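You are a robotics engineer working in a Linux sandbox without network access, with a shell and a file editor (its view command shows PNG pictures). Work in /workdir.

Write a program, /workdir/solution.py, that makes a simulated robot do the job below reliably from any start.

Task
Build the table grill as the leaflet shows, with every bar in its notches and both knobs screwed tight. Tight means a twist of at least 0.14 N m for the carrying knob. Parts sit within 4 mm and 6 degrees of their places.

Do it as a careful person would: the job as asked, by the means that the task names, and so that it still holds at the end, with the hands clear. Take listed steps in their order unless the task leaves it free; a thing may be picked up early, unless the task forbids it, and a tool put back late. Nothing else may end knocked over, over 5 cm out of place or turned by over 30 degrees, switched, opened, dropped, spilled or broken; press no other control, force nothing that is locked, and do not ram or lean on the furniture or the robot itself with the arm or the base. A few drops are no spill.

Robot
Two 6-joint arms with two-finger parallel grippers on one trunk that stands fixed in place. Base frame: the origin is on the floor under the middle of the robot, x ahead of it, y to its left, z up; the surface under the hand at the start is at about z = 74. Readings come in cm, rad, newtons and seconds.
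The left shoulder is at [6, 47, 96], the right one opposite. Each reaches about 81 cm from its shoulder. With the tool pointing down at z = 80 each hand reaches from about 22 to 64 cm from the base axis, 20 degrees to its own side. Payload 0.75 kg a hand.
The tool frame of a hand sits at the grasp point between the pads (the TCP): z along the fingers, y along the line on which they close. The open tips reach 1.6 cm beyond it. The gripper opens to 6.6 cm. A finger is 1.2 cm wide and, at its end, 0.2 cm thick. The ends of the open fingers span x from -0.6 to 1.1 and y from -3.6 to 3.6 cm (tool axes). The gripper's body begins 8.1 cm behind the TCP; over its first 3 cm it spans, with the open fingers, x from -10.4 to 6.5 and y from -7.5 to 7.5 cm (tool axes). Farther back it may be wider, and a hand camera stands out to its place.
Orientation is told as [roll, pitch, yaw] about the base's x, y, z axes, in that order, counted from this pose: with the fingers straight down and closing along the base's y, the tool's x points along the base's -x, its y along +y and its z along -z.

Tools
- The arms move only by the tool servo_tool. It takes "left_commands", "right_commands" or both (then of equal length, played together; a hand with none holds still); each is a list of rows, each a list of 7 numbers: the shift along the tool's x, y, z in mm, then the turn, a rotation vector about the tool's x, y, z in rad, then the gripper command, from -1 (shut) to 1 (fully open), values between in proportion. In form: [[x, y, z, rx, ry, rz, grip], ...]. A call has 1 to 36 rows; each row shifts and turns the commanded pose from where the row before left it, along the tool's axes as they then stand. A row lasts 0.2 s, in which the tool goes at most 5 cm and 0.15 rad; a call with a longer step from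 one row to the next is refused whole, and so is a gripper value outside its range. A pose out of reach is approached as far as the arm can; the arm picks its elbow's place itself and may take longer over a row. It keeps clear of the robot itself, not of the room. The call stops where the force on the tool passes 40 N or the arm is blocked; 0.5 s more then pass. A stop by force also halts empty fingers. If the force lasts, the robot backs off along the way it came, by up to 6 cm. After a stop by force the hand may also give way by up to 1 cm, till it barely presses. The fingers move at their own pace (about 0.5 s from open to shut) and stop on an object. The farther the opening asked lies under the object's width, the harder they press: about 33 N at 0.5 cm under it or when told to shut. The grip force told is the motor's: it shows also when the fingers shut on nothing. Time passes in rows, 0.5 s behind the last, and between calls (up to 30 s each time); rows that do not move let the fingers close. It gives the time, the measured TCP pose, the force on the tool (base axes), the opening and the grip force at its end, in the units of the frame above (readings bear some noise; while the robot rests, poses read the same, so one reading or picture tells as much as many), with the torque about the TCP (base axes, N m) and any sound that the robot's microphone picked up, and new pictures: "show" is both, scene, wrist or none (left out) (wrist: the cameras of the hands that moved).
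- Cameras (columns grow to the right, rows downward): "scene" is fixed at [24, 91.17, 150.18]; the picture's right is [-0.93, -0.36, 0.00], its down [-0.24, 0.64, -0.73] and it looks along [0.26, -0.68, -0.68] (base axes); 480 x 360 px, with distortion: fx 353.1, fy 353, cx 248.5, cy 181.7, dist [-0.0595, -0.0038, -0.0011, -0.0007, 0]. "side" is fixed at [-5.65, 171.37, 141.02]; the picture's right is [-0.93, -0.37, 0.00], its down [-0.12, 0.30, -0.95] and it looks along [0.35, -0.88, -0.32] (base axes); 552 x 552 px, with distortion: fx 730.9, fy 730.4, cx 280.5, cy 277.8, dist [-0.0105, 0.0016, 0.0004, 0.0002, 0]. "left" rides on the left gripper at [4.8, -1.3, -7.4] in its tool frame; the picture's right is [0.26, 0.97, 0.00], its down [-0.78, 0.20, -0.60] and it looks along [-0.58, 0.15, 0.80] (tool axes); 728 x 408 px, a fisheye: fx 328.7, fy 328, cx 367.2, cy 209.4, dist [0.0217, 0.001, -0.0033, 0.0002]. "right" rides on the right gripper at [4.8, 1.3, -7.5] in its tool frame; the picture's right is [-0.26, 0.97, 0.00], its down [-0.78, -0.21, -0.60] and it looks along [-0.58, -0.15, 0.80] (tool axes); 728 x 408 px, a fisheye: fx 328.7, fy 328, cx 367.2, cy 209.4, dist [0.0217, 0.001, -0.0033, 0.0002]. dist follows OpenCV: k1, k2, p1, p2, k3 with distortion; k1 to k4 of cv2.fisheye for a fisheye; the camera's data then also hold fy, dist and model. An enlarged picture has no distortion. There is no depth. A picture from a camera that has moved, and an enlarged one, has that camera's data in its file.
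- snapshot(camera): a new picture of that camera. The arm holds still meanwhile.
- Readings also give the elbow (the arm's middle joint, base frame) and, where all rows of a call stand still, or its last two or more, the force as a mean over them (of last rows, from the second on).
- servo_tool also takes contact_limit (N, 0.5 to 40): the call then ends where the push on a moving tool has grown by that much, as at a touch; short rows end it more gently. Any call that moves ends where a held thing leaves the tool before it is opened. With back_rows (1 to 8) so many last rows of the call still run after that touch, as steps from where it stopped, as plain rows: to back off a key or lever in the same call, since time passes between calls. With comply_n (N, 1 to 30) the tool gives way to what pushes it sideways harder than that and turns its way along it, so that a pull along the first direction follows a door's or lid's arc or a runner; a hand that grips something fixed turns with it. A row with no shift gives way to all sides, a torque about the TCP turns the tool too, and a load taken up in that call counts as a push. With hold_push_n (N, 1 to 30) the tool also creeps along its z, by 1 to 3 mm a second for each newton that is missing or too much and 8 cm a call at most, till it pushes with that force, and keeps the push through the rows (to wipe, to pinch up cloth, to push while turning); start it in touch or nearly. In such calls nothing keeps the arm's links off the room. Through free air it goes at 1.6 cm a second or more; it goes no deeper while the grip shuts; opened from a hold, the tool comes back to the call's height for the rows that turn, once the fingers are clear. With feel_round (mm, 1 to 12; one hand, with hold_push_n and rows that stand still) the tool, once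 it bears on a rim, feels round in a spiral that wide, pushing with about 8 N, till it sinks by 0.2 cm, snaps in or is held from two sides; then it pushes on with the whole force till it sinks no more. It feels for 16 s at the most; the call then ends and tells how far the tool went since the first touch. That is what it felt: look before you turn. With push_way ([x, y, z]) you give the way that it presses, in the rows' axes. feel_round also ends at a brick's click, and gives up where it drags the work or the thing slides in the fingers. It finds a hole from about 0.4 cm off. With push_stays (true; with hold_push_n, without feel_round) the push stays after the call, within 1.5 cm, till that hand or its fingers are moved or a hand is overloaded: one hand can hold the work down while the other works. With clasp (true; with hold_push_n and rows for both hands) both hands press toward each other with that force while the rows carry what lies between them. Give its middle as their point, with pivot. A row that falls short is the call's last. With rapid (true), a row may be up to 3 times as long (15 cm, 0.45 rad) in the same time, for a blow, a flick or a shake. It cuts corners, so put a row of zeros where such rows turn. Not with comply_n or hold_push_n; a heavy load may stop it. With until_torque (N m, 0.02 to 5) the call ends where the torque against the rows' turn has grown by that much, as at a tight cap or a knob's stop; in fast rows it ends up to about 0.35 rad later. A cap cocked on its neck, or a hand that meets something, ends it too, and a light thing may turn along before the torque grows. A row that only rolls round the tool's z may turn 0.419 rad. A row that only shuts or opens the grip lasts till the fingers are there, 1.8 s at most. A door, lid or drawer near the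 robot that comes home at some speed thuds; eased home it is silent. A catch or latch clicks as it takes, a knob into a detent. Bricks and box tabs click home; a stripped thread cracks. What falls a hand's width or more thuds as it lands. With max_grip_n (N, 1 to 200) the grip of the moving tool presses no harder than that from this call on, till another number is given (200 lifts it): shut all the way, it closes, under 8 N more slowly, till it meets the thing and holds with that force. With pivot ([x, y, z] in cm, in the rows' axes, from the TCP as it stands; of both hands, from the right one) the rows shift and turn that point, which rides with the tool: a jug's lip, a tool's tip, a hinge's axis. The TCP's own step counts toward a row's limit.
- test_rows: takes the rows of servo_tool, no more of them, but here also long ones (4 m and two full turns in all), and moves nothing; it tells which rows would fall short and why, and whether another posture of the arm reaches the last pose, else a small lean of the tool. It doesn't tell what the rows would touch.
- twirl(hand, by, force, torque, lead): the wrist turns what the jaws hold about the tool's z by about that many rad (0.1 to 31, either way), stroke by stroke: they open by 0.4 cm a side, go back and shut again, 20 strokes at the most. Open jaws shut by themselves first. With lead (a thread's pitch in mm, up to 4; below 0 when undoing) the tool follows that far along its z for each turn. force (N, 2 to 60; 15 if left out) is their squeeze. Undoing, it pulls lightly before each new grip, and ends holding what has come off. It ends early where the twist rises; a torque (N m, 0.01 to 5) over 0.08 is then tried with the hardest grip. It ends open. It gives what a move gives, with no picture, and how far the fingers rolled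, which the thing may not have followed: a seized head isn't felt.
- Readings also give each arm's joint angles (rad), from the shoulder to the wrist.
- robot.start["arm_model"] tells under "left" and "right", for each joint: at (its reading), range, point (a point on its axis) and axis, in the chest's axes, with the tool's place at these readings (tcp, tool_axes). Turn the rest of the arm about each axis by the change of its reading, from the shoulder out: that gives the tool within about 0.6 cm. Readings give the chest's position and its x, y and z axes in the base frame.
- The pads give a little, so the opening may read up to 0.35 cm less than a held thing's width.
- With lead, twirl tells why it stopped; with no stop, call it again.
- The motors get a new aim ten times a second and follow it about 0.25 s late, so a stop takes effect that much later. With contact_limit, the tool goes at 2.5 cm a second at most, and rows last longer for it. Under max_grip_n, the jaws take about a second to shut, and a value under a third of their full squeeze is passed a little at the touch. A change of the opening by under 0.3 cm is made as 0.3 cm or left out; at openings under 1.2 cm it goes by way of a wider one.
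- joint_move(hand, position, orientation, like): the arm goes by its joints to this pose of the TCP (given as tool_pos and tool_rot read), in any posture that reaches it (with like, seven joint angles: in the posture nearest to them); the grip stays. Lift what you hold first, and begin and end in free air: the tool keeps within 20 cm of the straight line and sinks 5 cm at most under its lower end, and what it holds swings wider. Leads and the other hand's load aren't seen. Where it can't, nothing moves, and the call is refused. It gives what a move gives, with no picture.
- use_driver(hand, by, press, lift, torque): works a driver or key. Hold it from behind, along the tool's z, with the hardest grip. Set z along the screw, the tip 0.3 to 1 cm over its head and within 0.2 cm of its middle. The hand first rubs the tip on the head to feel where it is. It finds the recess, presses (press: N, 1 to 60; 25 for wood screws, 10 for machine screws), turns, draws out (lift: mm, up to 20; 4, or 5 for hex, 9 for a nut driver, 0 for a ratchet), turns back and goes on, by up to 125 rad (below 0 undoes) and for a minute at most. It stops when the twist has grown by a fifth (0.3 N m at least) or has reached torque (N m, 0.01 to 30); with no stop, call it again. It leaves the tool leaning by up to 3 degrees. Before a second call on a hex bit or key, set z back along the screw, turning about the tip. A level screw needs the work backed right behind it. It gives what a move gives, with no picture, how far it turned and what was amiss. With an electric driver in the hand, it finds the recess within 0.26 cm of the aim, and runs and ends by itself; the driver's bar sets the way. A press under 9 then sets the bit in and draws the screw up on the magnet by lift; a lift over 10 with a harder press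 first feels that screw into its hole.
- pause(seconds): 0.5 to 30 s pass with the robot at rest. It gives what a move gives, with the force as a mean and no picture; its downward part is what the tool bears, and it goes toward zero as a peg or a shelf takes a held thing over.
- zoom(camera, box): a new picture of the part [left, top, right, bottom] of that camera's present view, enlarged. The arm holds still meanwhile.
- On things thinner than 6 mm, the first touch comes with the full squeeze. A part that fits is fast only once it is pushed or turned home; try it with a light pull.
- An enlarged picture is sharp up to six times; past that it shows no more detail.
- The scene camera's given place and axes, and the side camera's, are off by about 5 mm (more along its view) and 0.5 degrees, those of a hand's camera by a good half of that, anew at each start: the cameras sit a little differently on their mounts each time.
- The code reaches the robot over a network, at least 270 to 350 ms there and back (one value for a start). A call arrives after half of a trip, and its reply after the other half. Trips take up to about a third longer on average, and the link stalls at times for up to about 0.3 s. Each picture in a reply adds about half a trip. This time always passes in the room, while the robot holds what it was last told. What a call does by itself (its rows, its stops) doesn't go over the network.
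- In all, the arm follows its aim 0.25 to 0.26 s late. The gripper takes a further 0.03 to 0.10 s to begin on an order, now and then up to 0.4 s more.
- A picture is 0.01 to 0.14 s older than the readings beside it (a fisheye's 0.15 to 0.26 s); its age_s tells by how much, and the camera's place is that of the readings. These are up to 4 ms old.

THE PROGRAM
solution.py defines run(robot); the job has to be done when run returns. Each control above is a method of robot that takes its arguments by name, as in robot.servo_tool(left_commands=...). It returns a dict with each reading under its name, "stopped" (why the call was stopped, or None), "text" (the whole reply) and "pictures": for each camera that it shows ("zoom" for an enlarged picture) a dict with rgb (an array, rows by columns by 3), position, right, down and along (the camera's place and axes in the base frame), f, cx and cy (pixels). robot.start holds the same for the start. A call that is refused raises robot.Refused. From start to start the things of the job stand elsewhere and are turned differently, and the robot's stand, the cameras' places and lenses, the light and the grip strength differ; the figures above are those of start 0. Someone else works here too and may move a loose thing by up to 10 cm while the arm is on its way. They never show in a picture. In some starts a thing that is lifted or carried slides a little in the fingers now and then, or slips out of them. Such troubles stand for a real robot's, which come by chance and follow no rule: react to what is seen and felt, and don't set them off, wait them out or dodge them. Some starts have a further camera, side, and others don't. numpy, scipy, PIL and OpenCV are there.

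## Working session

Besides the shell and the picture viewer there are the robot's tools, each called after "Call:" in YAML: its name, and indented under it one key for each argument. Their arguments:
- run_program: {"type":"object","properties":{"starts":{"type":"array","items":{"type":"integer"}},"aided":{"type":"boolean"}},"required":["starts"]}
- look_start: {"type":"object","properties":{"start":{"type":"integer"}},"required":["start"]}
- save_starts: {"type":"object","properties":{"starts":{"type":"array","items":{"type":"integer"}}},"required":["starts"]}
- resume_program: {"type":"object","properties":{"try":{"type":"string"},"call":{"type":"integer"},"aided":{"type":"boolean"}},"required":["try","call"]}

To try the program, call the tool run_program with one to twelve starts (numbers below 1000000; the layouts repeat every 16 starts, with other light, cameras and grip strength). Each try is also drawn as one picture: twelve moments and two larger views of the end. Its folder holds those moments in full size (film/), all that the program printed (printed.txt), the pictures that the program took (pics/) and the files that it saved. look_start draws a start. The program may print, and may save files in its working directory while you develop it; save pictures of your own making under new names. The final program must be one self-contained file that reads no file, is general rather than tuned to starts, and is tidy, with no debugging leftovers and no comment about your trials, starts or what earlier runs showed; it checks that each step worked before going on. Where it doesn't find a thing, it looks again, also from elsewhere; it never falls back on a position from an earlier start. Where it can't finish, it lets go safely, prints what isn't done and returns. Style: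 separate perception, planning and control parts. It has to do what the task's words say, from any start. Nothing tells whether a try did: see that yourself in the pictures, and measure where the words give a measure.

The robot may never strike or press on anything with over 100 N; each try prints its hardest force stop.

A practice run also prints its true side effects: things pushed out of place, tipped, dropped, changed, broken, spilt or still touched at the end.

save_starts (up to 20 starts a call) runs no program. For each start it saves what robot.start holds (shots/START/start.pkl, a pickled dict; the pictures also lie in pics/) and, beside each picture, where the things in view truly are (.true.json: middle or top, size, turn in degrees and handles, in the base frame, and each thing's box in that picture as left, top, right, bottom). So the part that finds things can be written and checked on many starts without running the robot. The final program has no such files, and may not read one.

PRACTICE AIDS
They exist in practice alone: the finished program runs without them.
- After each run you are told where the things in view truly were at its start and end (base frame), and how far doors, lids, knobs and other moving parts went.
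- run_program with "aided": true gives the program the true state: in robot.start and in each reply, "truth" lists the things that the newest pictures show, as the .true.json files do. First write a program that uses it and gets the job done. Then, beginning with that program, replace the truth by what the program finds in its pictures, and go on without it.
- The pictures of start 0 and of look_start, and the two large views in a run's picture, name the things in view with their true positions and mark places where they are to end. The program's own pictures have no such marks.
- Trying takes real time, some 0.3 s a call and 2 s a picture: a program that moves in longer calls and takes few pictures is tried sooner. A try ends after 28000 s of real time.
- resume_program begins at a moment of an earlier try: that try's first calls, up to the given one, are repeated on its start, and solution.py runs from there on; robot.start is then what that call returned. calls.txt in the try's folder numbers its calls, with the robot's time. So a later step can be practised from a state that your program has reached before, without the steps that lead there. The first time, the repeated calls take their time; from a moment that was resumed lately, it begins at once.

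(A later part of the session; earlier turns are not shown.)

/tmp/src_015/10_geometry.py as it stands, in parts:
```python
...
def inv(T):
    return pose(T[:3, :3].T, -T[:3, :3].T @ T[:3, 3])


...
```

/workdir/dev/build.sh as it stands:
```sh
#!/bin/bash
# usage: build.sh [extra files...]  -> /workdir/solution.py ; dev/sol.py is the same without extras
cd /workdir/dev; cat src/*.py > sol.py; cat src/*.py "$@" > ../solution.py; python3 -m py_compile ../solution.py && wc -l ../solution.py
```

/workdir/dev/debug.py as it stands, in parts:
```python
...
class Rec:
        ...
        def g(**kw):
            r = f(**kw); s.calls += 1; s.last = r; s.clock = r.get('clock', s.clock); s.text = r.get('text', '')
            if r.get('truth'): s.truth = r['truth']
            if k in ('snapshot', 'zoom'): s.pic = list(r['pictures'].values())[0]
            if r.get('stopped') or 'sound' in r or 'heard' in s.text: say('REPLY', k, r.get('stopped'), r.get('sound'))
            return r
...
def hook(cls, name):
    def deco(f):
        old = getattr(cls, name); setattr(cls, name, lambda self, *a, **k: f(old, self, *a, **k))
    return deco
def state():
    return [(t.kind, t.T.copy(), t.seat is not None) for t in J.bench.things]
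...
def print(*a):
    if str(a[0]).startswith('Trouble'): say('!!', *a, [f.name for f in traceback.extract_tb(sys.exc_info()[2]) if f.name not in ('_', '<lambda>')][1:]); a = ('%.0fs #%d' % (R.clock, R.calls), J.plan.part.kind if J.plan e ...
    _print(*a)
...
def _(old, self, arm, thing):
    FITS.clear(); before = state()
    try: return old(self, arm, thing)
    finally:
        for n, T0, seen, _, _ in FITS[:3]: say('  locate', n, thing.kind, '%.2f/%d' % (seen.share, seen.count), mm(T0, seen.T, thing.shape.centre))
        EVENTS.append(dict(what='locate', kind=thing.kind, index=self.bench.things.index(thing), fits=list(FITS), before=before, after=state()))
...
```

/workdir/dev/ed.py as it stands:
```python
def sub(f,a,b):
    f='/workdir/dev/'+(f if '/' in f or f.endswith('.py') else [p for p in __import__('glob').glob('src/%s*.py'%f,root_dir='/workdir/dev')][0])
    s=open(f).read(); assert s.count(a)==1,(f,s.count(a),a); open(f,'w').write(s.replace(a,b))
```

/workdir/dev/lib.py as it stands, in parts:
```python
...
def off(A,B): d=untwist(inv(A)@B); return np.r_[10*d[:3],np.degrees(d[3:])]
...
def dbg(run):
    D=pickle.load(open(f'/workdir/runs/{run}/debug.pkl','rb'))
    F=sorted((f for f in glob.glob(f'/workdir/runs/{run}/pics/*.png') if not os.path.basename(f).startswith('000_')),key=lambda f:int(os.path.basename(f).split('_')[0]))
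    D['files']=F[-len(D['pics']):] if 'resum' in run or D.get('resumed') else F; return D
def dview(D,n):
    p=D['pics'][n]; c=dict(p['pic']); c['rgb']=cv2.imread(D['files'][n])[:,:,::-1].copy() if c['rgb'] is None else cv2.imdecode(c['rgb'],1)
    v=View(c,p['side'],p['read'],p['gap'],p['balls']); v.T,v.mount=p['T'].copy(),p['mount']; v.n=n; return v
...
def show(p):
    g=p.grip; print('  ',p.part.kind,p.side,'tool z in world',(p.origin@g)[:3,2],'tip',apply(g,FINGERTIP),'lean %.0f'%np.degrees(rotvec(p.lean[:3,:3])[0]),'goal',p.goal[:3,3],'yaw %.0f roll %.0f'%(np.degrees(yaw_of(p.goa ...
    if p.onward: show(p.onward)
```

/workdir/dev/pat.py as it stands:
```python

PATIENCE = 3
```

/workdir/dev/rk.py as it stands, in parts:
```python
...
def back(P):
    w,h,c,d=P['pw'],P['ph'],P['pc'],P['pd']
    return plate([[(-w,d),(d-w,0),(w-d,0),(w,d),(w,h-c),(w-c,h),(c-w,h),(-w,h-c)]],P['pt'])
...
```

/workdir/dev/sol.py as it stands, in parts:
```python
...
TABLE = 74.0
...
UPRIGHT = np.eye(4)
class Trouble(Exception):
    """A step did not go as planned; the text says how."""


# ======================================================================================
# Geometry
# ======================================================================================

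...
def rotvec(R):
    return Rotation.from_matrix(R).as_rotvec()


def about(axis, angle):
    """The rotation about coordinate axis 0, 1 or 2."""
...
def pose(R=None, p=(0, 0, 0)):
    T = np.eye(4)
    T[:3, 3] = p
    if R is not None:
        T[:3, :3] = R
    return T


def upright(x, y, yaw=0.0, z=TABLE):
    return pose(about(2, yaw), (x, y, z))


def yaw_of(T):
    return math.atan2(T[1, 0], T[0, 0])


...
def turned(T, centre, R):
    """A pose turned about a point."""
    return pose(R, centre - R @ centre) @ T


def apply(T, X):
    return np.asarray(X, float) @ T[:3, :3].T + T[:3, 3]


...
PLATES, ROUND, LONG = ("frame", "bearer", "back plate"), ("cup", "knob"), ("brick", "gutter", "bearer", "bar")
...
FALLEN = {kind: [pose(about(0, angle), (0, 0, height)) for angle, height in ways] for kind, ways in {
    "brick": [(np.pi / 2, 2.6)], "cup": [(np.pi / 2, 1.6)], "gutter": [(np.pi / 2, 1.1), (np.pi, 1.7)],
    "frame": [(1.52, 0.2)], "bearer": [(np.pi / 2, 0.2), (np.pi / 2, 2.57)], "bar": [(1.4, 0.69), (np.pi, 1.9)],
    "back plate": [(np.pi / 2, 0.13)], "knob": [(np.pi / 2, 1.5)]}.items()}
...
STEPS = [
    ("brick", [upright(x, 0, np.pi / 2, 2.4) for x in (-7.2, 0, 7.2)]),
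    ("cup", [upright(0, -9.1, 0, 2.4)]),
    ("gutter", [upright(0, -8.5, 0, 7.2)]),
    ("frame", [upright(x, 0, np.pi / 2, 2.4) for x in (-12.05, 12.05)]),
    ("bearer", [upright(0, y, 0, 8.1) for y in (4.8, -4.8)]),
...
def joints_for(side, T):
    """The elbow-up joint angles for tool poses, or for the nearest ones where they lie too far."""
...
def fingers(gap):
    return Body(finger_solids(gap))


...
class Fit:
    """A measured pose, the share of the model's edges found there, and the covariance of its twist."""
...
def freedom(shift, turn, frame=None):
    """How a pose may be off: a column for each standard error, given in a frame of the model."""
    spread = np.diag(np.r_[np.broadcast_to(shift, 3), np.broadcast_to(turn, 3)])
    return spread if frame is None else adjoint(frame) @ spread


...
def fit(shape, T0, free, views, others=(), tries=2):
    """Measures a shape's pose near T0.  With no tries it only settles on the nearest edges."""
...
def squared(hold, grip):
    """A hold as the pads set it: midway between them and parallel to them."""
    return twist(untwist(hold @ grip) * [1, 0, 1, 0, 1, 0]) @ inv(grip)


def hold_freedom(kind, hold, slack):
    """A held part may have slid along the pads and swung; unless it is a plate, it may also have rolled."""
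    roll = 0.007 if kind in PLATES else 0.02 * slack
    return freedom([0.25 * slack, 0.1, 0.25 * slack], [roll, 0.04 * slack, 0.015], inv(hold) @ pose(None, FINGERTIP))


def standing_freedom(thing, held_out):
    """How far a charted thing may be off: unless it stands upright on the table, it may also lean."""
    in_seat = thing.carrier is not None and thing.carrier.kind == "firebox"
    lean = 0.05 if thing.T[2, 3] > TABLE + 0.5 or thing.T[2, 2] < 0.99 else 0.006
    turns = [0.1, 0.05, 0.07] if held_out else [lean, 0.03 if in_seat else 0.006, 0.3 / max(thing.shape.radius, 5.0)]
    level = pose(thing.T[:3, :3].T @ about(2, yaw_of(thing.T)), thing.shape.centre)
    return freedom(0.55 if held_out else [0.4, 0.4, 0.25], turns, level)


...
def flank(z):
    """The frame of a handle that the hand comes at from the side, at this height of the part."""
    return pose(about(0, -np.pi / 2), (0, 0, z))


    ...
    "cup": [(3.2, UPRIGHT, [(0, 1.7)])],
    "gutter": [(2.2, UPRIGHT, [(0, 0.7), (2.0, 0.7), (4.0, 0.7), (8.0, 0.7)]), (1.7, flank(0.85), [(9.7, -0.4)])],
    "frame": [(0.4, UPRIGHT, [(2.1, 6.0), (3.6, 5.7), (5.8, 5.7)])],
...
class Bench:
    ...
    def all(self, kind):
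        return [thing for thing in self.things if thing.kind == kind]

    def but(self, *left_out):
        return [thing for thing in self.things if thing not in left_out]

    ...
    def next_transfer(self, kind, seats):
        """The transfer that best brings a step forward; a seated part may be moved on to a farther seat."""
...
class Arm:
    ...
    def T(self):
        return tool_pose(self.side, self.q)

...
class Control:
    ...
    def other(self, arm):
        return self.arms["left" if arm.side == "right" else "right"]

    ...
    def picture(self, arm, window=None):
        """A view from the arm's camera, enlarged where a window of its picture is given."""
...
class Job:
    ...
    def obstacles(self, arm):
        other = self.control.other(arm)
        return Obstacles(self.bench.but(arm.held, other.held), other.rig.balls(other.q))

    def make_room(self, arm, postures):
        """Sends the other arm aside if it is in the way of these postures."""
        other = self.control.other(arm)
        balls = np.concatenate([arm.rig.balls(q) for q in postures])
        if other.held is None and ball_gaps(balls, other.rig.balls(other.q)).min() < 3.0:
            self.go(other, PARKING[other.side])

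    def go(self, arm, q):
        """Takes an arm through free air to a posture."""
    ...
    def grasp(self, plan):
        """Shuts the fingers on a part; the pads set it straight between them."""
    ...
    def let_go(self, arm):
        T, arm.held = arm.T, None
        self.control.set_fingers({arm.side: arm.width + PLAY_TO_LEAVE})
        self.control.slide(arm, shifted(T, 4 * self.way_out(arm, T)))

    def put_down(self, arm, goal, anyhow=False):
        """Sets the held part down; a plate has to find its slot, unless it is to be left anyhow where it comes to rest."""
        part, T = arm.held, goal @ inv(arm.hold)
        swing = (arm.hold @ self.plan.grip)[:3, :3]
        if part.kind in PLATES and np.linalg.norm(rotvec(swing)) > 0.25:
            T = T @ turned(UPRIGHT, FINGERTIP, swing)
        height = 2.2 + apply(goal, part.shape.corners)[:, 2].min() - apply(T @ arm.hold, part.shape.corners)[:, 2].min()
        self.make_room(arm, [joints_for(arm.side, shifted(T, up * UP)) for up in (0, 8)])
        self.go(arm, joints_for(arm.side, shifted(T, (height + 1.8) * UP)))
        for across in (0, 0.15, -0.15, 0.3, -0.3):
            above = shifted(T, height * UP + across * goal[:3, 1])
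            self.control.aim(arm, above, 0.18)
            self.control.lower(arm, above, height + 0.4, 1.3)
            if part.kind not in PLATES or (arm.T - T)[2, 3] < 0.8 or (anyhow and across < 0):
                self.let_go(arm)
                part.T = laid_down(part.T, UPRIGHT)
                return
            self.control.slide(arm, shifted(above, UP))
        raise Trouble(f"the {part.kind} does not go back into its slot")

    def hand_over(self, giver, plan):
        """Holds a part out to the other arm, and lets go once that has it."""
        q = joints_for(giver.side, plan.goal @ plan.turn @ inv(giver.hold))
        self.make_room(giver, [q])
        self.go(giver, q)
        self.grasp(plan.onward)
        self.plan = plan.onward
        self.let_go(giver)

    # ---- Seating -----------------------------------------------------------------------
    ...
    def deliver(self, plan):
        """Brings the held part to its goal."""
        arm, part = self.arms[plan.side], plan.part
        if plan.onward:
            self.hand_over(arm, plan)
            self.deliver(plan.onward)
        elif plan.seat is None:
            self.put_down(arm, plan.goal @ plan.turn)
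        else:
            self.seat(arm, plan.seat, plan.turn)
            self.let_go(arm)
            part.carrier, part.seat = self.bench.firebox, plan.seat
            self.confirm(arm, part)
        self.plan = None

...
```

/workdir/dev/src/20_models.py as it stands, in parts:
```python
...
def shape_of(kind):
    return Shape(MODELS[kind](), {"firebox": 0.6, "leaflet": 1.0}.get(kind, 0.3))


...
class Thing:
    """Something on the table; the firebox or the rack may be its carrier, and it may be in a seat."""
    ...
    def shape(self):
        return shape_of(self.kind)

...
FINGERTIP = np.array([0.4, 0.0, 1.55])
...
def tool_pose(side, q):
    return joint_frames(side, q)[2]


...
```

```bash
cd /workdir/dev; export OMP_NUM_THREADS=1; cat > t2.py <<'E'
from lib import *
def sight_held(part, hold, view, others):
    pivot = inv(hold) @ pose(None, FINGERTIP)
    free = np.c_[hold_freedom(part.kind, hold, 1.0), freedom(0.35, [0.06, 0.0, 0.06], pivot)]
    guesses = [part.T @ pivot @ pose(about(1, swing)) @ inv(pivot) for swing in np.arange(-4, 5) * 0.1]
    F=[fit(part.shape, T, free, [view], others) for T in guesses]
    print('   ',*['%.2f/%d'%(f.share,f.count) for f in F])
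    return max(F, key=lambda seen: seen.support)
ims=[]
for run in ['026_start82','032_start84','032_start85']:
    D=dbg(run)
    for e in D['events']:
        if e['what']=='locate' and e['fits'] and e['fits'][0][1][2,3]>90:
            n,T0,seen,_,_=e['fits'][0]; v=dview(D,n); call=D['pics'][n]['call']
            m=[m for m in D['moves'] if m['side']!=v.side and m['call']<=call][-1]
            tool=tool_pose(m['side'],m['q'])
            for flip in (0,np.pi):
                T1=T0@turned(UPRIGHT,shape_of(e['kind']).centre,about(0,flip))
                hold=inv(tool)@T1; part=Thing(e['kind'],T1)
                t=time.time(); s=sight_held(part,hold,v,[]); pv=inv(hold)@pose(None,FINGERTIP)
                print(run,n,e['kind'],'old %.2f'%seen.share,'new %.2f/%d'%(s.share,s.count),off(T1@pv,s.T@pv),'%.1fs'%(time.time()-t),apply(s.T,part.shape.centre))
E
python3 t2.py; sed -n 150,251p src/20_models.py; cat src/55_views.py
```

```text
    0.61/128 0.57/133 0.63/105 0.66/111 0.73/90 0.68/120 0.65/138 0.62/149 0.43/89
026_start82 84 frame old 0.75 new 0.62/149 [ 0.62 -4.78  5.9   1.78 16.63  2.54] 0.3s [40.45  5.47 99.09]
    0.51/101 0.51/106 0.50/111 0.45/118 0.47/126 0.50/179 0.50/166 0.53/93 0.50/109
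026_start82 84 frame old 0.75 new 0.50/179 [-1.73 -2.1  -2.37  5.42  5.72  1.09] 0.3s [40.87  5.11 99.41]
    0.49/102 0.53/100 0.62/108 0.65/107 0.76/109 0.74/110 0.72/111 0.62/115 0.54/135
026_start82 179 bar old 0.74 new 0.76/109 [-0.5  -1.88 -1.43 -0.72  0.56  1.21] 0.3s [ 34.25   8.88 104.05]
    0.64/64 0.68/62 0.71/61 0.80/64 0.83/61 0.85/74 0.79/76 0.71/82 0.64/78
026_start82 179 bar old 0.74 new 0.85/74 [-2.53  1.07 -1.43  5.03  6.24 -0.43] 0.3s [ 34.73   8.84 103.65]
    0.14/340 0.15/339 0.17/360 0.17/360 0.37/373 0.35/366 0.42/372 0.47/365 0.07/310
032_start84 122 gutter old 0.28 new 0.47/365 [-2.    2.18  2.62 -0.28  8.27  2.82] 0.5s [ 43.09   1.59 102.38]
    0.17/155 0.19/177 0.17/191 0.17/192 0.89/197 0.90/197 0.90/197 0.90/198 0.15/197
032_start84 122 gutter old 0.28 new 0.90/198 [-1.34  2.36  2.53 -0.28  8.31  3.03] 0.4s [ 43.02   1.58 102.37]
    0.17/326 0.15/318 0.18/330 0.17/332 0.42/348 0.36/339 0.37/344 0.42/344 0.09/258
032_start84 132 gutter old 0.36 new 0.42/348 [-2.65  1.89  2.39 -6.27  7.69 -3.13] 0.5s [ 43.09   2.08 103.31]
    0.18/171 0.18/145 0.18/170 0.18/182 0.80/187 0.87/187 0.87/186 0.87/186 0.07/168
032_start84 132 gutter old 0.36 new 0.87/187 [-0.14  1.42  2.36 -0.2   8.64  2.37] 0.4s [ 42.82   1.48 102.48]
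    0.20/252 0.25/255 0.27/251 0.70/254 0.71/253 0.71/256 0.72/256 0.26/258 0.29/232
032_start85 213 bar old 0.77 new 0.72/256 [-2.2   0.84 -2.05  5.4   2.93 -3.77] 0.4s [ 34.73  -9.3  103.86]
    0.19/167 0.24/171 0.29/170 0.48/171 0.47/171 0.50/171 0.67/169 0.28/166 0.29/157
032_start85 213 bar old 0.77 new 0.67/169 [-3.22  3.58  0.81  3.68  3.41 -6.66] 0.3s [ 34.86  -9.11 103.23]
JOINT_LOW = np.array([-2.6, -1.5, 0.52, -2.0, 0.2, -2.85])
JOINT_HIGH = np.array([2.6, 1.21, 2.9, 2.0, 2.1, 2.85])
FINGERS_DOWN = np.diag([-1.0, 1.0, -1.0])
WIDE_OPEN = 6.6
FINGERTIP = np.array([0.4, 0.0, 1.55])
STAND = Body([box(-30, 18.5, -75, 75, 0, 83.5), box(-30, 2, -14, 14, 0, 170)]
             + [cone(11, 11, 83, 102, shoulder[:2], 8) for shoulder in SHOULDERS.values()])


def joint_frames(side, q):
    """The points and axes of the six joints, and the pose of the tool."""
    waist = about(2, q[0])
    fore = waist @ about(1, q[1] + q[2])
    rolled = fore @ about(2, q[3])
    R = rolled @ about(1, q[4]) @ about(2, q[5])
    shoulder = SHOULDERS[side]
    elbow = shoulder + waist @ about(1, q[1]) @ UPPER_ARM
    wrist = elbow + FOREARM * fore[:, 2]
    return (np.array([shoulder, shoulder, elbow, elbow, wrist, wrist]),
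            np.array([UP, waist[:, 1], waist[:, 1], fore[:, 2], rolled[:, 1], R[:, 2]]),
            pose(R, wrist + HAND * R[:, 2]))


def tool_pose(side, q):
    return joint_frames(side, q)[2]


def joints_for(side, T):
    """The elbow-up joint angles for tool poses, or for the nearest ones where they lie too far."""
    x, y, z = np.moveaxis(T[..., :3, 3] - HAND * T[..., :3, 2] - SHOULDERS[side], -1, 0)
    upper, crank = math.hypot(UPPER_ARM[0], UPPER_ARM[2]), math.atan2(UPPER_ARM[0], UPPER_ARM[2])
    bend = np.arccos(np.clip((x * x + y * y + z * z - upper ** 2 - FOREARM ** 2) / (2 * upper * FOREARM), -1, 1))
    waist = np.arctan2(y, x)
    lean = np.arctan2(np.hypot(x, y), z) - np.arctan2(FOREARM * np.sin(bend), upper + FOREARM * np.cos(bend))
    cos, sin, pitch = np.cos(waist)[..., None], np.sin(waist)[..., None], (lean + bend)[..., None]
    outward, sideways = cos * T[..., 0, :3] + sin * T[..., 1, :3], cos * T[..., 1, :3] - sin * T[..., 0, :3]
    across = np.cos(pitch) * outward - np.sin(pitch) * T[..., 2, :3]
    along = np.sin(pitch) * outward + np.cos(pitch) * T[..., 2, :3]
    return np.stack([waist, lean - crank, bend + crank, np.arctan2(sideways[..., 2], across[..., 2]),
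                     np.arccos(np.clip(along[..., 2], -1, 1)), np.arctan2(along[..., 1], -along[..., 0])], -1)


def joint_room(q):
    """How far postures keep from the nearest joint limit, and from having the wrist over the waist."""
    outward = UPPER_ARM[0] * np.cos(q[..., 1]) + UPPER_ARM[2] * np.sin(q[..., 1]) + FOREARM * np.sin(q[..., 1] + q[..., 2])
    return np.minimum(np.minimum(q - JOINT_LOW, JOINT_HIGH - q).min(-1), outward / FOREARM - 0.45)


def gravity_torques(side, q):
    """The arm's own weight at its joints, in N m."""
    points, axes, T = joint_frames(side, q)
    weights = [(8.0, 1, (points[1] + 2 * points[2]) / 3), (7.0, 3, 0.4 * points[2] + 0.6 * points[4]),
               (8.0, 5, apply(T, (0.0, 0.0, -12.0)))]
    torques = np.zeros(6)
    for weight, last, at in weights:
        lever = (at - points)[:last + 1] / 100
        torques[:last + 1] += weight * (lever[:, 0] * axes[:last + 1, 1] - lever[:, 1] * axes[:last + 1, 0])
    return torques


def finger_solids(gap, whole=True):
    """Both fingers in the tool's frame: their tapering ends and, if whole, their roots."""
    def slab(outline, s, inner, outer):
        return Solid(*[[(x, s * (gap / 2 + 0.1 * (1.55 - z) + depth(z)), z) for x, z in outline] for depth in (inner, outer)])
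    solids = []
    for s in (-1, 1):
        solids.append(slab([(-0.11, 1.55), (0.9, 1.55), (1.78, -3), (-1.74, -3)], s, lambda z: 0, lambda z: 0.67 - 0.33 * z))
        if whole:
            solids += [slab(outline, s, lambda z: 0, lambda z: 1.9) for outline in (
                [(1.78, -3), (2.3, -5.5), (-2.8, -5.5), (-1.74, -3)],
                [(2.1, -4.3), (3.0, -5.1), (3.2, -5.9), (2.6, -6.9), (2.6, -8.5), (-2.2, -8.5), (-3.0, -5.9)])]
        else:
            solids.append(slab([(0.29, -0.25), (0.83, -3), (-0.7, -3)], s, lambda z: -0.012, lambda z: 0.05))
    return solids


@lru_cache(None)
def fingers(gap):
    return Body(finger_solids(gap))


@lru_cache(None)
def hand_balls(gap):
    """Balls (x, y, z, radius) that cover the hand, fine at the fingertips."""
    balls = [(0, y, -10.6, 2.5) for y in (-5, -2.5, 0, 2.5, 5)] + [(0, 0, z, 4.0) for z in (-13.5, -17, -21)]
    balls += [(x, y, -8.9, 0.9) for x in (-0.9, 0.9) for y in (-6.5, -5.2, -3.9, 3.9, 5.2, 6.5)] + [(-5.5, 0, -12.5, 2.5)]
    balls += [(5.2, y, -8.6, 1.5) for y in (-1.3, 1.3)] + [(-9.4, y, -12.4, 2.6) for y in (-1.0, 1.0)]
    for s in (-1, 1):
        for z in (1.45, 1.1, 0.7, 0.2, -0.4, -1.1, -1.9, -2.8, -4.0, -5.5, -7.2):
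            radius = min(0.33 - 0.165 * z, 1.22 + 0.05 * z)
            low, high = max(0.45 + 0.36 * (z - 2.5), -3.0) - 0.2 + radius, min(1.2 - 0.19 * z + 0.8 * (z < -5), 3.2) - radius
            for x in np.linspace(low, high, max(2, round((high - low) / max(radius, 0.3)))):
                balls.append((x, s * (gap / 2 + 0.1 * (1.55 - z) + radius), z, radius))
    return np.array(balls)


def arm_balls(side, q, gap):
    """Balls that cover the forearm and the hand."""
    points, _, T = joint_frames(side, q)
    hand = hand_balls(round(gap, 1))
    forearm = points[2] + np.linspace(0, 0.85, 6)[:, None] * (points[4] - points[2])
    return np.r_[np.c_[forearm, np.full(6, 4.0)], np.c_[apply(T, hand[:, :3]), hand[:, 3]]]


def information(thing, side, q, mount, gap, balls, others):
    """What the edges that a hand's camera would see of a thing tell about its pose."""
    tool, shape = tool_pose(side, q), thing.shape
    camera = inv(thing.T) @ tool @ mount
    index = shape.visible(camera[:3, 3])
    x, y, z = apply(inv(camera), shape.points[index]).T
    index = index[(np.abs(x) < 1.2 * z) & (np.abs(y) < 0.6 * z)]
    index = index[in_sight(apply(thing.T, shape.points[index]), tool, mount, gap, balls, others)]
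    rays = shape.points[index] - camera[:3, 3]
    normals = unit(np.cross(rays, shape.directions[index])) / np.linalg.norm(rays, axis=1, keepdims=True)
    J = np.c_[normals, np.cross(shape.points[index], normals)] / 0.008
    return J.T @ J


def viewpoints(side, mount, target, obstacles):
    """Free postures from which a hand's camera looks at a point."""
    for azimuth, elevation, distance in itertools.product(np.arange(0, 6.2, 0.35), (0.25, 0.5, 0.75, 1.05), (22, 30)):
        eye = target + distance * bearing(azimuth, elevation)
        if np.linalg.norm(eye - SHOULDERS[side]) < 70:
            natural = sorted(aimed(side, mount, eye, target, 16), key=lambda q: abs(q[3]) + abs(q[5]))
            yield from itertools.islice((q for q in natural[:4] if obstacles.clearance(arm_balls(side, q, WIDE_OPEN)) > 2.5), 1)


def best_viewpoint(watcher, worker, part, bench, obstacles):
    """The posture from which one arm best measures the part that the other holds over the grill."""
    balls, things = arm_balls(worker.side, worker.q, worker.gap), bench.but(part)
    known = np.diag([10.0] * 3 + [400.0] * 3) + 0.3 * information(
        part, worker.side, worker.q, worker.calibration.mount, round(worker.gap, 1), (), things)
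    corners = list(itertools.product(*np.c_[part.shape.low, part.shape.high]))
    marks = apply(bench.firebox.T, bench.firebox.shape.points[::12])
    mount = watcher.calibration.mount

    def doubt(q):
        total = known + information(part, watcher.side, q, mount, WIDE_OPEN, balls, things)
        shown = in_sight(marks, tool_pose(watcher.side, q), mount, WIDE_OPEN, balls, [part]).mean()
        return Fit(part.T, covariance=inv(total)).error_at(corners) / (0.2 + shown) * (1 + sweep(watcher.q, q) / 200)

    postures = list(viewpoints(watcher.side, mount, part.middle - UP, obstacles))
    if obstacles.clearance(arm_balls(watcher.side, watcher.q, WIDE_OPEN)) > 2.0:
        postures.append(watcher.q)
    if not postures:
        raise Trouble(f"there is no place from which to watch the {part.kind}")
    return min(postures, key=doubt)


def window(arm, part):
    """The part of an arm's picture that shows a part and enough of the grill round it."""
    x, y, z = apply(inv(arm.T @ arm.calibration.mount) @ part.T, part.shape.corners).T
    radius = np.hypot(x, y) + 1e-6
    pixels = np.c_[x, y] * (arm.focal * np.arctan2(radius, z) / radius)[:, None] + arm.picture_size / 2
    middle = (pixels.min(0) + pixels.max(0)) / 2
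    half = np.minimum(np.maximum(np.ptp(pixels, axis=0) / 2 + 25, 140), arm.picture_size / 2)
    middle = np.clip(middle, half, arm.picture_size - half)
    return np.r_[middle - half, middle + half]


def lookout(side, T, obstacles):
    """The posture from which the open hand looks at what it is going to grip at T."""
    inward = np.cross(UP, unit(SHOULDERS[side] - T[:3, 3]))
    for (back, up), lean in itertools.product(((8, 3), (8, 6), (10, 0), (4, 6), (12, 6), (4, 3), (0, 4.4)), (0.0, 0.25)):
        R = rot(lean * inward) @ T[:3, :3]
        q = joints_for(side, pose(R, T[:3, 3] + up * UP - back * R[:, 2]))
        if joint_room(q) > 0.02 and obstacles.clearance(arm_balls(side, q, WIDE_OPEN)) > 1.0:
            return q
    raise Trouble("there is no room to look before gripping")
```

```bash
cd /workdir/dev; export OMP_NUM_THREADS=1; cat > e1.py <<'E'
from ed import sub
sub('10','''    """A step did not go as planned; the text says how."""
''','''    """A step did not go as planned; the text says how."""


class WrongSideUp(Trouble):
    """A fallen part turns out to have lain on its other side."""
''')
sub('45','''def standing_freedom(thing, held_out):
    """How far a charted thing may be off: unless it stands upright on the table, it may also lean."""
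    in_seat = thing.carrier is not None and thing.carrier.kind == "firebox"
    lean = 0.05 if thing.T[2, 3] > TABLE + 0.5 or thing.T[2, 2] < 0.99 else 0.006
    turns = [0.1, 0.05, 0.07] if held_out else [lean, 0.03 if in_seat else 0.006, 0.3 / max(thing.shape.radius, 5.0)]
    level = pose(thing.T[:3, :3].T @ about(2, yaw_of(thing.T)), thing.shape.centre)
    return freedom(0.55 if held_out else [0.4, 0.4, 0.25], turns, level)
''','''def standing_freedom(thing):
    """How far a charted thing may be off: unless it stands upright on the table, it may also lean."""
    in_seat = thing.carrier is not None and thing.carrier.kind == "firebox"
    lean = 0.05 if thing.T[2, 3] > TABLE + 0.5 or thing.T[2, 2] < 0.99 else 0.006
    level = pose(thing.T[:3, :3].T @ about(2, yaw_of(thing.T)), thing.shape.centre)
    return freedom([0.4, 0.4, 0.25], [lean, 0.03 if in_seat else 0.006, 0.3 / max(thing.shape.radius, 5.0)], level)


def overturned(shape, T):
    return T @ turned(UPRIGHT, shape.centre, about(0, np.pi))


def sight_held(part, tool, view, others):
    """A part that the other hand, at the pose tool, holds out; it may have swung far in those fingers."""
    rated = []
    for doubt, T in ((0.0, part.T), (0.25, overturned(part.shape, part.T))):
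        pivot = inv(T) @ tool @ pose(None, FINGERTIP)
        free = np.c_[hold_freedom(part.kind, inv(tool) @ T, 1.0), freedom(0.4, [0.06, 0.0, 0.06], pivot)]
        for swing in np.linspace(-0.4, 0.4, 9):
            seen = fit(part.shape, T @ pivot @ pose(about(1, swing)) @ inv(pivot), free, [view], others)
            rated.append((seen.share - doubt - 0.4 * abs(swing), doubt, seen))
    _, doubt, seen = max(rated, key=lambda rating: rating[0])
    if doubt and part.kind not in PLATES:
        raise WrongSideUp(f"the {part.kind} is held upside down")
    return Fit(part.T) if doubt else seen
''')
sub('80','''        other = self.control.other(arm)
        free = standing_freedom(thing, other.held is thing)
        seen = fit(thing.shape, thing.T, free, [self.control.picture(arm)], self.bench.but(thing), 3)
''','''        other, view = self.control.other(arm), self.control.picture(arm)
        if other.held is thing:
            seen = sight_held(thing, other.T, view, self.bench.but(thing))
        else:
            seen = fit(thing.shape, thing.T, standing_freedom(thing), [view], self.bench.but(thing), 3)
''')
sub('80','''        part, T = arm.held, goal @ inv(arm.hold)
        swing = (arm.hold @ self.plan.grip)[:3, :3]
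        if part.kind in PLATES and np.linalg.norm(rotvec(swing)) > 0.25:
''','''        part, hold = arm.held, squared(arm.hold, self.plan.grip)
        T, swing = goal @ inv(hold), (hold @ self.plan.grip)[:3, :3]
        if part.kind not in ROUND and np.linalg.norm(rotvec(swing)) > 0.25 * (part.kind in PLATES):
''')
sub('80','''        """Holds a part out to the other arm, and lets go once that has it."""
        q = joints_for(giver.side, plan.goal @ plan.turn @ inv(giver.hold))
        self.make_room(giver, [q])
        self.go(giver, q)
        self.grasp(plan.onward)
        self.plan = plan.onward
        self.let_go(giver)
''','''        """Holds a part out to the other arm, which takes it on; one that was misjudged is put back."""
        q = joints_for(giver.side, plan.goal @ plan.turn @ plan.grip)
        self.make_room(giver, [q])
        self.go(giver, q)
        try:
            self.grasp(plan.onward)
        except WrongSideUp:
            self.put_down(giver, plan.origin)
            plan.part.T = overturned(plan.part.shape, plan.origin)
        else:
            self.plan = plan.onward
            self.let_go(giver)
            self.deliver(plan.onward)
''')
sub('80','''            self.hand_over(arm, plan)
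            self.deliver(plan.onward)
''','''            self.hand_over(arm, plan)
''')
sub('60','''(1.7, flank(0.85), [(9.7, -0.4)])],''','''(1.7, flank(0.85), [(9.7, -0.4)]),
               (2.2, pose(about(0, np.pi)), [(3.0, -1.0), (6.0, -1.0)])],''')
E
python3 e1.py; cat exp4.py; ls ../runs/032_start84/*.pkl; cat dry.py | head -80
```

```text
PATIENCE = 5
RESUME = '/workdir/runs/026_start80/state343.pkl'
LEVER["frame"] = 5.0
N = [0]
_seated = seated
def seated(*a, **k):
    ok = _seated(*a, **k)
    if 'drop' in k and N[0] == 1: say('would be', ok); return False
    return ok
@hook(Job, 'carry_out')
def _(old, self, plan):
    N[0] += 1
    if plan.part.kind == 'bearer': raise KeyError('enough')
    old(self, plan)
../runs/032_start84/debug.pkl
../runs/032_start84/state111.pkl
../runs/032_start84/state141.pkl
../runs/032_start84/state174.pkl
../runs/032_start84/state241.pkl
../runs/032_start84/state276.pkl
../runs/032_start84/state345.pkl
../runs/032_start84/state375.pkl
../runs/032_start84/state438.pkl
../runs/032_start84/state49.pkl
../runs/032_start84/state69.pkl
../runs/032_start84/state89.pkl
from lib import *
import traceback
class FakeControl(Control):
    def __init__(s,start,job): s.arms={k:Arm(k,start) for k in SHOULDERS}; s.job=job; s.worst=9; s.length=0
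    def follow(s,paths,speed=4.,gain=.5):
        for side,p in paths.items():
            a=s.arms[side]; s.length+=sum(sweep(x,y) for x,y in zip(p,p[1:]))
            r=min(joint_room(q) for q in p)
            if r<-0.02: print('   joint room %.2f'%r,side,traceback.extract_stack()[-3].name)
            a.read=a.command=p[-1]
            if a.held: a.held.T=a.T@a.hold
    def relax(s,arms): pass
    def set_fingers(s,o,force=200):
        for side,g in o.items(): s.arms[side].opening=g; s.arms[side].gap=g if g else s.job.w
class Dry(Job):
    def __init__(s,run):
        D=pickle.load(open(f'/workdir/runs/{run}/survey.pkl','rb')); s.control=FakeControl(D['start'],s); s.arms=s.control.arms; s.found=found(run); s.bench=Bench([],None); s.log=[]; s.plan=s.site=None; s.fallen={}
    def inspect(s): pass
    def recover(s): raise KeyError('recover')
    def survey(s):
        for a in s.arms.values(): a.read=PARKING[a.side]
        s.bench.things,s.bench.table=s.found
    def reach_for(s,arm,thing,grip,width): s.w=width; super().reach_for(arm,thing,grip,width)
    def locate(s,arm,thing): pass
    def measure_held(s,arm,seat): arm.held.T=arm.T@arm.hold; return s.bench.firebox.T@seat
    def screw(s,k):
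        side,grip,w=s.bench.grip_to_turn(k); s.reach_for(s.arms[side],k,grip,3.0); s.let_go(s.arms[side]); k.tight=True
    def confirm(s,arm,part): part.T=shifted(part.T,.2*UP)
    def drag(s,d): s.log.append('DRAG(%.0f,%.0f,%.0f)'%(*d.path[-1][:2,3],np.degrees(yaw_of(d.path[-1])))); super().drag(d)
    def carry_out(s,p):
        s.log.append('%s%s%s%.0f/%.0f'%(p.part.kind[:3],'' if p.seat is not None else '^' if p.onward else '*',p.side[0].upper(),np.degrees(math.acos(min(1,-p.grip[2,2]))),abs(apply(p.grip,FINGERTIP)[0]))); super().carry_out(p)
if __name__=='__main__':
  for run in sys.argv[1:] or RUNS:
    t0=time.time(); j=Dry(run)
    try: j.build(); r='ok'
    except (Trouble,KeyError) as e: r='TROUBLE '+str(e)+' '+str([f.name for f in traceback.extract_tb(e.__traceback__)][2:])
    print(run[4:],r,'%.0fs'%(time.time()-t0),'way %.0f'%j.control.length,*j.log,flush=True)
```

```bash
cd /workdir/dev; export OMP_NUM_THREADS=1; cat > e2.py <<'E'
from ed import sub
sub('80','plan.goal @ plan.turn @ plan.grip)','plan.goal @ plan.turn @ inv(giver.hold))')
sub('45','''    rated = []
    for doubt, T in ((0.0, part.T), (0.25, overturned(part.shape, part.T))):
        pivot = inv(T) @ tool @ pose(None, FINGERTIP)
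        free = np.c_[hold_freedom(part.kind, inv(tool) @ T, 1.0), freedom(0.4, [0.06, 0.0, 0.06], pivot)]
        for swing in np.linspace(-0.4, 0.4, 9):
            seen = fit(part.shape, T @ pivot @ pose(about(1, swing)) @ inv(pivot), free, [view], others)
            rated.append((seen.share - doubt - 0.4 * abs(swing), doubt, seen))
    _, doubt, seen = max(rated, key=lambda rating: rating[0])
    if doubt and part.kind not in PLATES:
        raise WrongSideUp(f"the {part.kind} is held upside down")
    return Fit(part.T) if doubt else seen
''','''    def near(T):
        pivot, swings = inv(T) @ tool @ pose(None, FINGERTIP), np.linspace(-0.4, 0.4, 9)
        free = np.c_[hold_freedom(part.kind, inv(tool) @ T, 1.0), freedom(0.4, [0.06, 0.0, 0.06], pivot)]
        fits = [fit(part.shape, T @ pivot @ pose(about(1, swing)) @ inv(pivot), free, [view], others) for swing in swings]
        return fits[np.argmax([seen.share for seen in fits] - 0.4 * np.abs(swings))]

    best = near(part.T)
    if part.kind in LONG and near(overturned(part.shape, part.T)).share > max(0.6, best.share + 0.22):
        raise WrongSideUp(f"the {part.kind} is held upside down")
    return best
''')
E
python3 e2.py; cat > exp5.py <<'E'
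PATIENCE = 4
RESUME = '/workdir/runs/032_start84/state438.pkl'
@hook(Job, 'carry_out')
def _(old, self, plan):
    if plan.part.kind == 'frame': raise KeyError('enough')
    old(self, plan)
E
sed -i 's/for n, T0, seen, _, _ in FITS\[:3\]: say/for n, T0, seen, _, _ in sorted(FITS, key=lambda f: -f[2].share)[:1]: say/' debug.py
./build.sh debug.py exp5.py; cat > t4.py <<'E'
from lib import *
arms,b=state('032_start84',438); g=b.all('gutter')[0]
for rest in FALLEN['gutter']:
  for x,y,yaw in [(57,-52,-.12),(50,-50,.5),(35,-50,1.2),(40,25,1.5)]:
    g.T=upright(x,y,yaw)@rest; t=time.time()
    try: show(b.next_transfer('gutter',dict(STEPS)['gutter']))
    except Trouble as e: print(e)
    print('%.1fs'%(time.time()-t))
E
python3 t4.py
```

```text
2726 ../solution.py
   gutter right tool z in world [-0.17  0.02 -0.98] tip [-9.7  -0.4   0.85] lean 0 goal [27.  9. 96.] yaw 120 roll 45  q [ 1.31  0.4   1.5  -0.86  0.96 -0.29]
   gutter left tool z in world [ 0.09  0.15 -0.98] tip [0.  0.  0.7] lean 0 goal [29.87 -3.39 81.2 ] yaw -94 roll 0 seat q [-1.1   0.75  1.18 -0.1   1.06  0.59]
3.4s
   gutter right tool z in world [-0.15 -0.08 -0.98] tip [-9.7  -0.4   0.85] lean 0 goal [27.  9. 96.] yaw 120 roll 45  q [ 1.31  0.4   1.5  -0.86  0.96 -0.29]
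   gutter left tool z in world [ 0.09  0.15 -0.98] tip [0.  0.  0.7] lean 0 goal [29.87 -3.39 81.2 ] yaw -94 roll 0 seat q [-1.1   0.75  1.18 -0.1   1.06  0.59]
2.6s
   gutter right tool z in world [ 0.12  0.32 -0.94] tip [-9.7  -0.4   0.85] lean 0 goal [ 27.   0. 104.] yaw 150 roll 45  q [0.74 0.15 1.63 0.77 0.86 0.74]
   gutter left tool z in world [ 0.09  0.15 -0.98] tip [0.  0.  0.7] lean 0 goal [29.87 -3.39 81.2 ] yaw -94 roll 0 seat q [-1.1   0.75  1.18 -0.1   1.06  0.59]
2.4s
   gutter left tool z in world [ 0. -0. -1.] tip [-9.7  -0.4   0.85] lean 0 goal [ 35.  -9. 104.] yaw 0 roll 45  q [-1.13  0.36  1.29 -0.43  0.8  -0.94]
   gutter right tool z in world [ 0.  0. -1.] tip [0.  0.  0.7] lean 0 goal [29.87 -3.39 81.2 ] yaw -94 roll 0 seat q [ 1.07  0.65  1.36  0.    1.13 -0.42]
2.3s
   gutter right tool z in world [ 0.34 -0.04 -0.94] tip [ 3. -0.  1.] lean 0 goal [ 35.  -9. 104.] yaw 60 roll 90  q [ 0.52  0.65  1.34  1.5   1.74 -0.43]
   gutter left tool z in world [ 0.17  0.3  -0.94] tip [-2.   0.   0.7] lean 0 goal [29.87 -3.39 81.2 ] yaw -94 roll 0 seat q [-1.03  0.6   1.51 -0.29  0.76 -2.34]
2.6s
   gutter right tool z in world [-0.15 -0.08 -0.98] tip [-3.  0.  1.] lean 0 goal [ 43.  -9. 104.] yaw 0 roll 90  q [ 0.44  0.41  1.77  1.72  1.36 -0.62]
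   gutter left tool z in world [ 0.09  0.15 -0.98] tip [2.  0.  0.7] lean 0 goal [29.87 -3.39 81.2 ] yaw -94 roll 0 seat q [-1.07  0.67  1.34 -0.11  0.99 -2.51]
2.9s
   gutter right tool z in world [-0.12 -0.32 -0.94] tip [-3.  0.  1.] lean 0 goal [ 35.  -9. 104.] yaw -120 roll 90  q [ 0.52  0.65  1.34  1.5   1.74 -0.43]
   gutter left tool z in world [ 0.17  0.3  -0.94] tip [2.  0.  0.7] lean 0 goal [29.87 -3.39 81.2 ] yaw -94 roll 0 seat q [-1.03  0.6   1.51 -0.29  0.76 -2.34]
2.7s
   gutter left tool z in world [ 0.01  0.17 -0.98] tip [-3.  0.  1.] lean 0 goal [ 43.  -9. 104.] yaw 180 roll 90  q [-0.68  0.91  0.85 -1.67  1.07  0.22]
   gutter right tool z in world [-0.17  0.   -0.98] tip [ 2.  -0.   0.7] lean 0 goal [29.87 -3.39 81.2 ] yaw -94 roll 0 seat q [ 1.09  0.71  1.27 -0.07  1.33 -0.39]
2.6s
```

Call:
resume_program:
  try: "032_start84"
  call: 438
  aided: true

```text
start 84: the program ran to its end; ended at 1130 s after 64 calls; force stops 0; side effects: none; picture: runs/033_start84/film.png
truly, at the start (base frame, cm): grill firebox middle [54.5, -5.3, 78.1], turned -87.0 degrees; fire brick middle [40.1, 34.2, 75.3], turned 45.0 degrees; fire brick middle [39.9, 21.0, 75.3], turned -101.0 degrees; fire brick middle [34.7, 10.4, 75.3], turned -60.0 degrees; end frame middle [46.7, -24.6, 80.4], turned -1.0 degrees; notched bearer middle [46.5, -33.2, 76.2], turned -1.0 degrees; end frame middle [46.6, -28.9, 80.4], turned -1.0 degrees; notched bearer middle [46.4, -37.2, 76.2], turned -1.0 degrees; grill bar middle [64.0, 37.0, 75.0], turned -89.0 degrees; grill bar middle [58.8, 33.2, 75.0], turned -89.0 degrees; grill bar middle [55.4, 24.7, 75.0], turned -112.0 degrees; grill bar middle [61.1, 45.5, 75.0], turned -119.0 degrees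; grill bar middle [57.1, 17.7, 75.0], turned -93.0 degrees; grill bar middle [54.0, 10.9, 75.0], turned -85.0 degrees; grease cup middle [30.3, 23.3, 75.6], turned 166.0 degrees; grease gutter middle [56.0, -48.9, 74.8], turned -6.0 degrees
truly, at the end (base frame, cm): grill firebox middle [37.0, -4.0, 78.1], turned -94.0 degrees; fire brick middle [38.3, -4.1, 77.7], turned -94.0 degrees; fire brick middle [38.9, 3.2, 77.7], turned 86.0 degrees; fire brick middle [37.8, -11.2, 77.7], turned -94.0 degrees; end frame middle [46.7, -24.5, 80.4], turned -1.0 degrees; notched bearer middle [46.5, -33.1, 76.2], turned 0.0 degrees; end frame middle [46.6, -28.2, 80.4], turned -1.0 degrees; notched bearer middle [46.4, -37.1, 76.2], turned -1.0 degrees; grill bar middle [64.0, 37.0, 75.0], turned -89.0 degrees; grill bar middle [58.8, 33.2, 75.0], turned -89.0 degrees; grill bar middle [55.4, 24.7, 75.0], turned -112.0 degrees; grill bar middle [61.1, 45.5, 75.0], turned -119.0 degrees; grill bar middle [57.1, 17.7, 75.0], turned -93.0 degrees; grill bar middle [54.0, 10.9, 75.0], turned -85.0 degrees; grease cup middle [29.2, -3.4, 78.0], turned -4.0 degrees; grease gutter middle [29.8, -3.5, 82.0], turned 86.0 degrees
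1129s #64 FAILED KeyError('enough')
1129s #64 run:2717 work:2588 build:2559 assemble:2484
real 181 s, 178 MB
```

```bash
cd /workdir/dev; cat ../runs/033_start84/log.txt | cut -c1-170; ./build.sh debug.py pat.py
```

```text
 985s #0 == gutter right from [ 57.27 -51.96] to spot [43.  0.] tilt 90 tip [ 9.7  -0.4   0.85] lean 0 HANDOVER at [ 43.   0. 104.] on to [29.87 -3.39]
 993s #2   locate 0 gutter 0.95/383 [0.7 2.8 0.4 | 1.0 0.1 0.0]
1000s #6   aim [0.3 1.  0.4] in 1
1005s #8   lower [-0.2  0.4 -0.4] [ 0.2  0.5 -0.9]
1006s #9   closed [1.61]
1019s #13   locate 1 gutter 0.89/198 [-0.4 -10.6 3.0 | -1.0 2.3 8.2]
1030s #16   aim [1.  0.9 2.9] in 1
1036s #19   lower [ 0.  -0.2  0.1] [-0.6 -0.2 -0.5] [ 0.6 -0.2  6.4]
1041s #21 == gutter right from [ 57.48 -50.27] to spot [27.  9.] tilt 90 tip [9.7  0.4  0.85] lean 0 HANDOVER at [ 27.   9. 104.] on to [29.87 -3.39]
1047s #24   locate 2 gutter 0.95/273 [-0.2 -2.6 4.2 | 0.6 2.7 -0.0]
1054s #28   aim [0.2 0.1 1.4] in 1
1059s #30   lower [-0.3 -0.9 -0. ] [-1.   0.3 -0.2]
1060s #31   closed [1.61]
1073s #35   locate 3 gutter 0.80/177 [2.0 -0.4 9.1 | 4.5 2.8 -4.1]
1083s #39   closed [2.14]
1104s #47   gauge 4 5 anch 0.62/477 0.72/623 0.73/340[1.3 0.9 -0.9 | -1.2 -0.2 0.9] 0.69/295[-0.2 -1.0 -0.5 | 0.5 0.0 -0.3] seat [7.4 -6.7 33.0 | 0.1 -1.6 0.4]
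1112s #52   gauge 6 7 anch 0.64/456 0.71/698 0.75/335[-0.3 0.4 0.0 | -0.9 -0.3 0.2] 0.70/305[-0.1 -0.4 -0.1 | 0.7 0.1 -0.3] seat [2.0 -1.9 18.7 | -0.1 -0.4 -0.4]
1120s #56   aim [-1.  -0.4 -0.2] in 2
1124s #58   lower [ 0.4 -0.4  0.4] [ 0.3 -1.1  2.9]
1124s #60   gauge 8 9 anch 0.66/417 0.72/700 0.75/324[-0.0 0.6 0.2 | -0.8 0.1 0.1] 0.68/294[-0.0 -0.6 -0.1 | 1.0 0.1 -0.2] seat [1.1 -0.1 0.8 | 0.4 0.0 -0.1]
1129s #64   gauge 10 11 anch 0.62/627 0.72/700 0.77/376[0.1 0.8 0.1 | -1.5 -0.1 0.3] 0.73/311[-0.1 -0.8 -0.5 | 0.7 0.3 -0.4] seat [1.1 -0.0 0.4 | -0.4 0.2 -0.2]
1129s #64 FAILED KeyError('enough')
1129s #64 run:2717 work:2588 build:2559 assemble:2484
2722 ../solution.py
```

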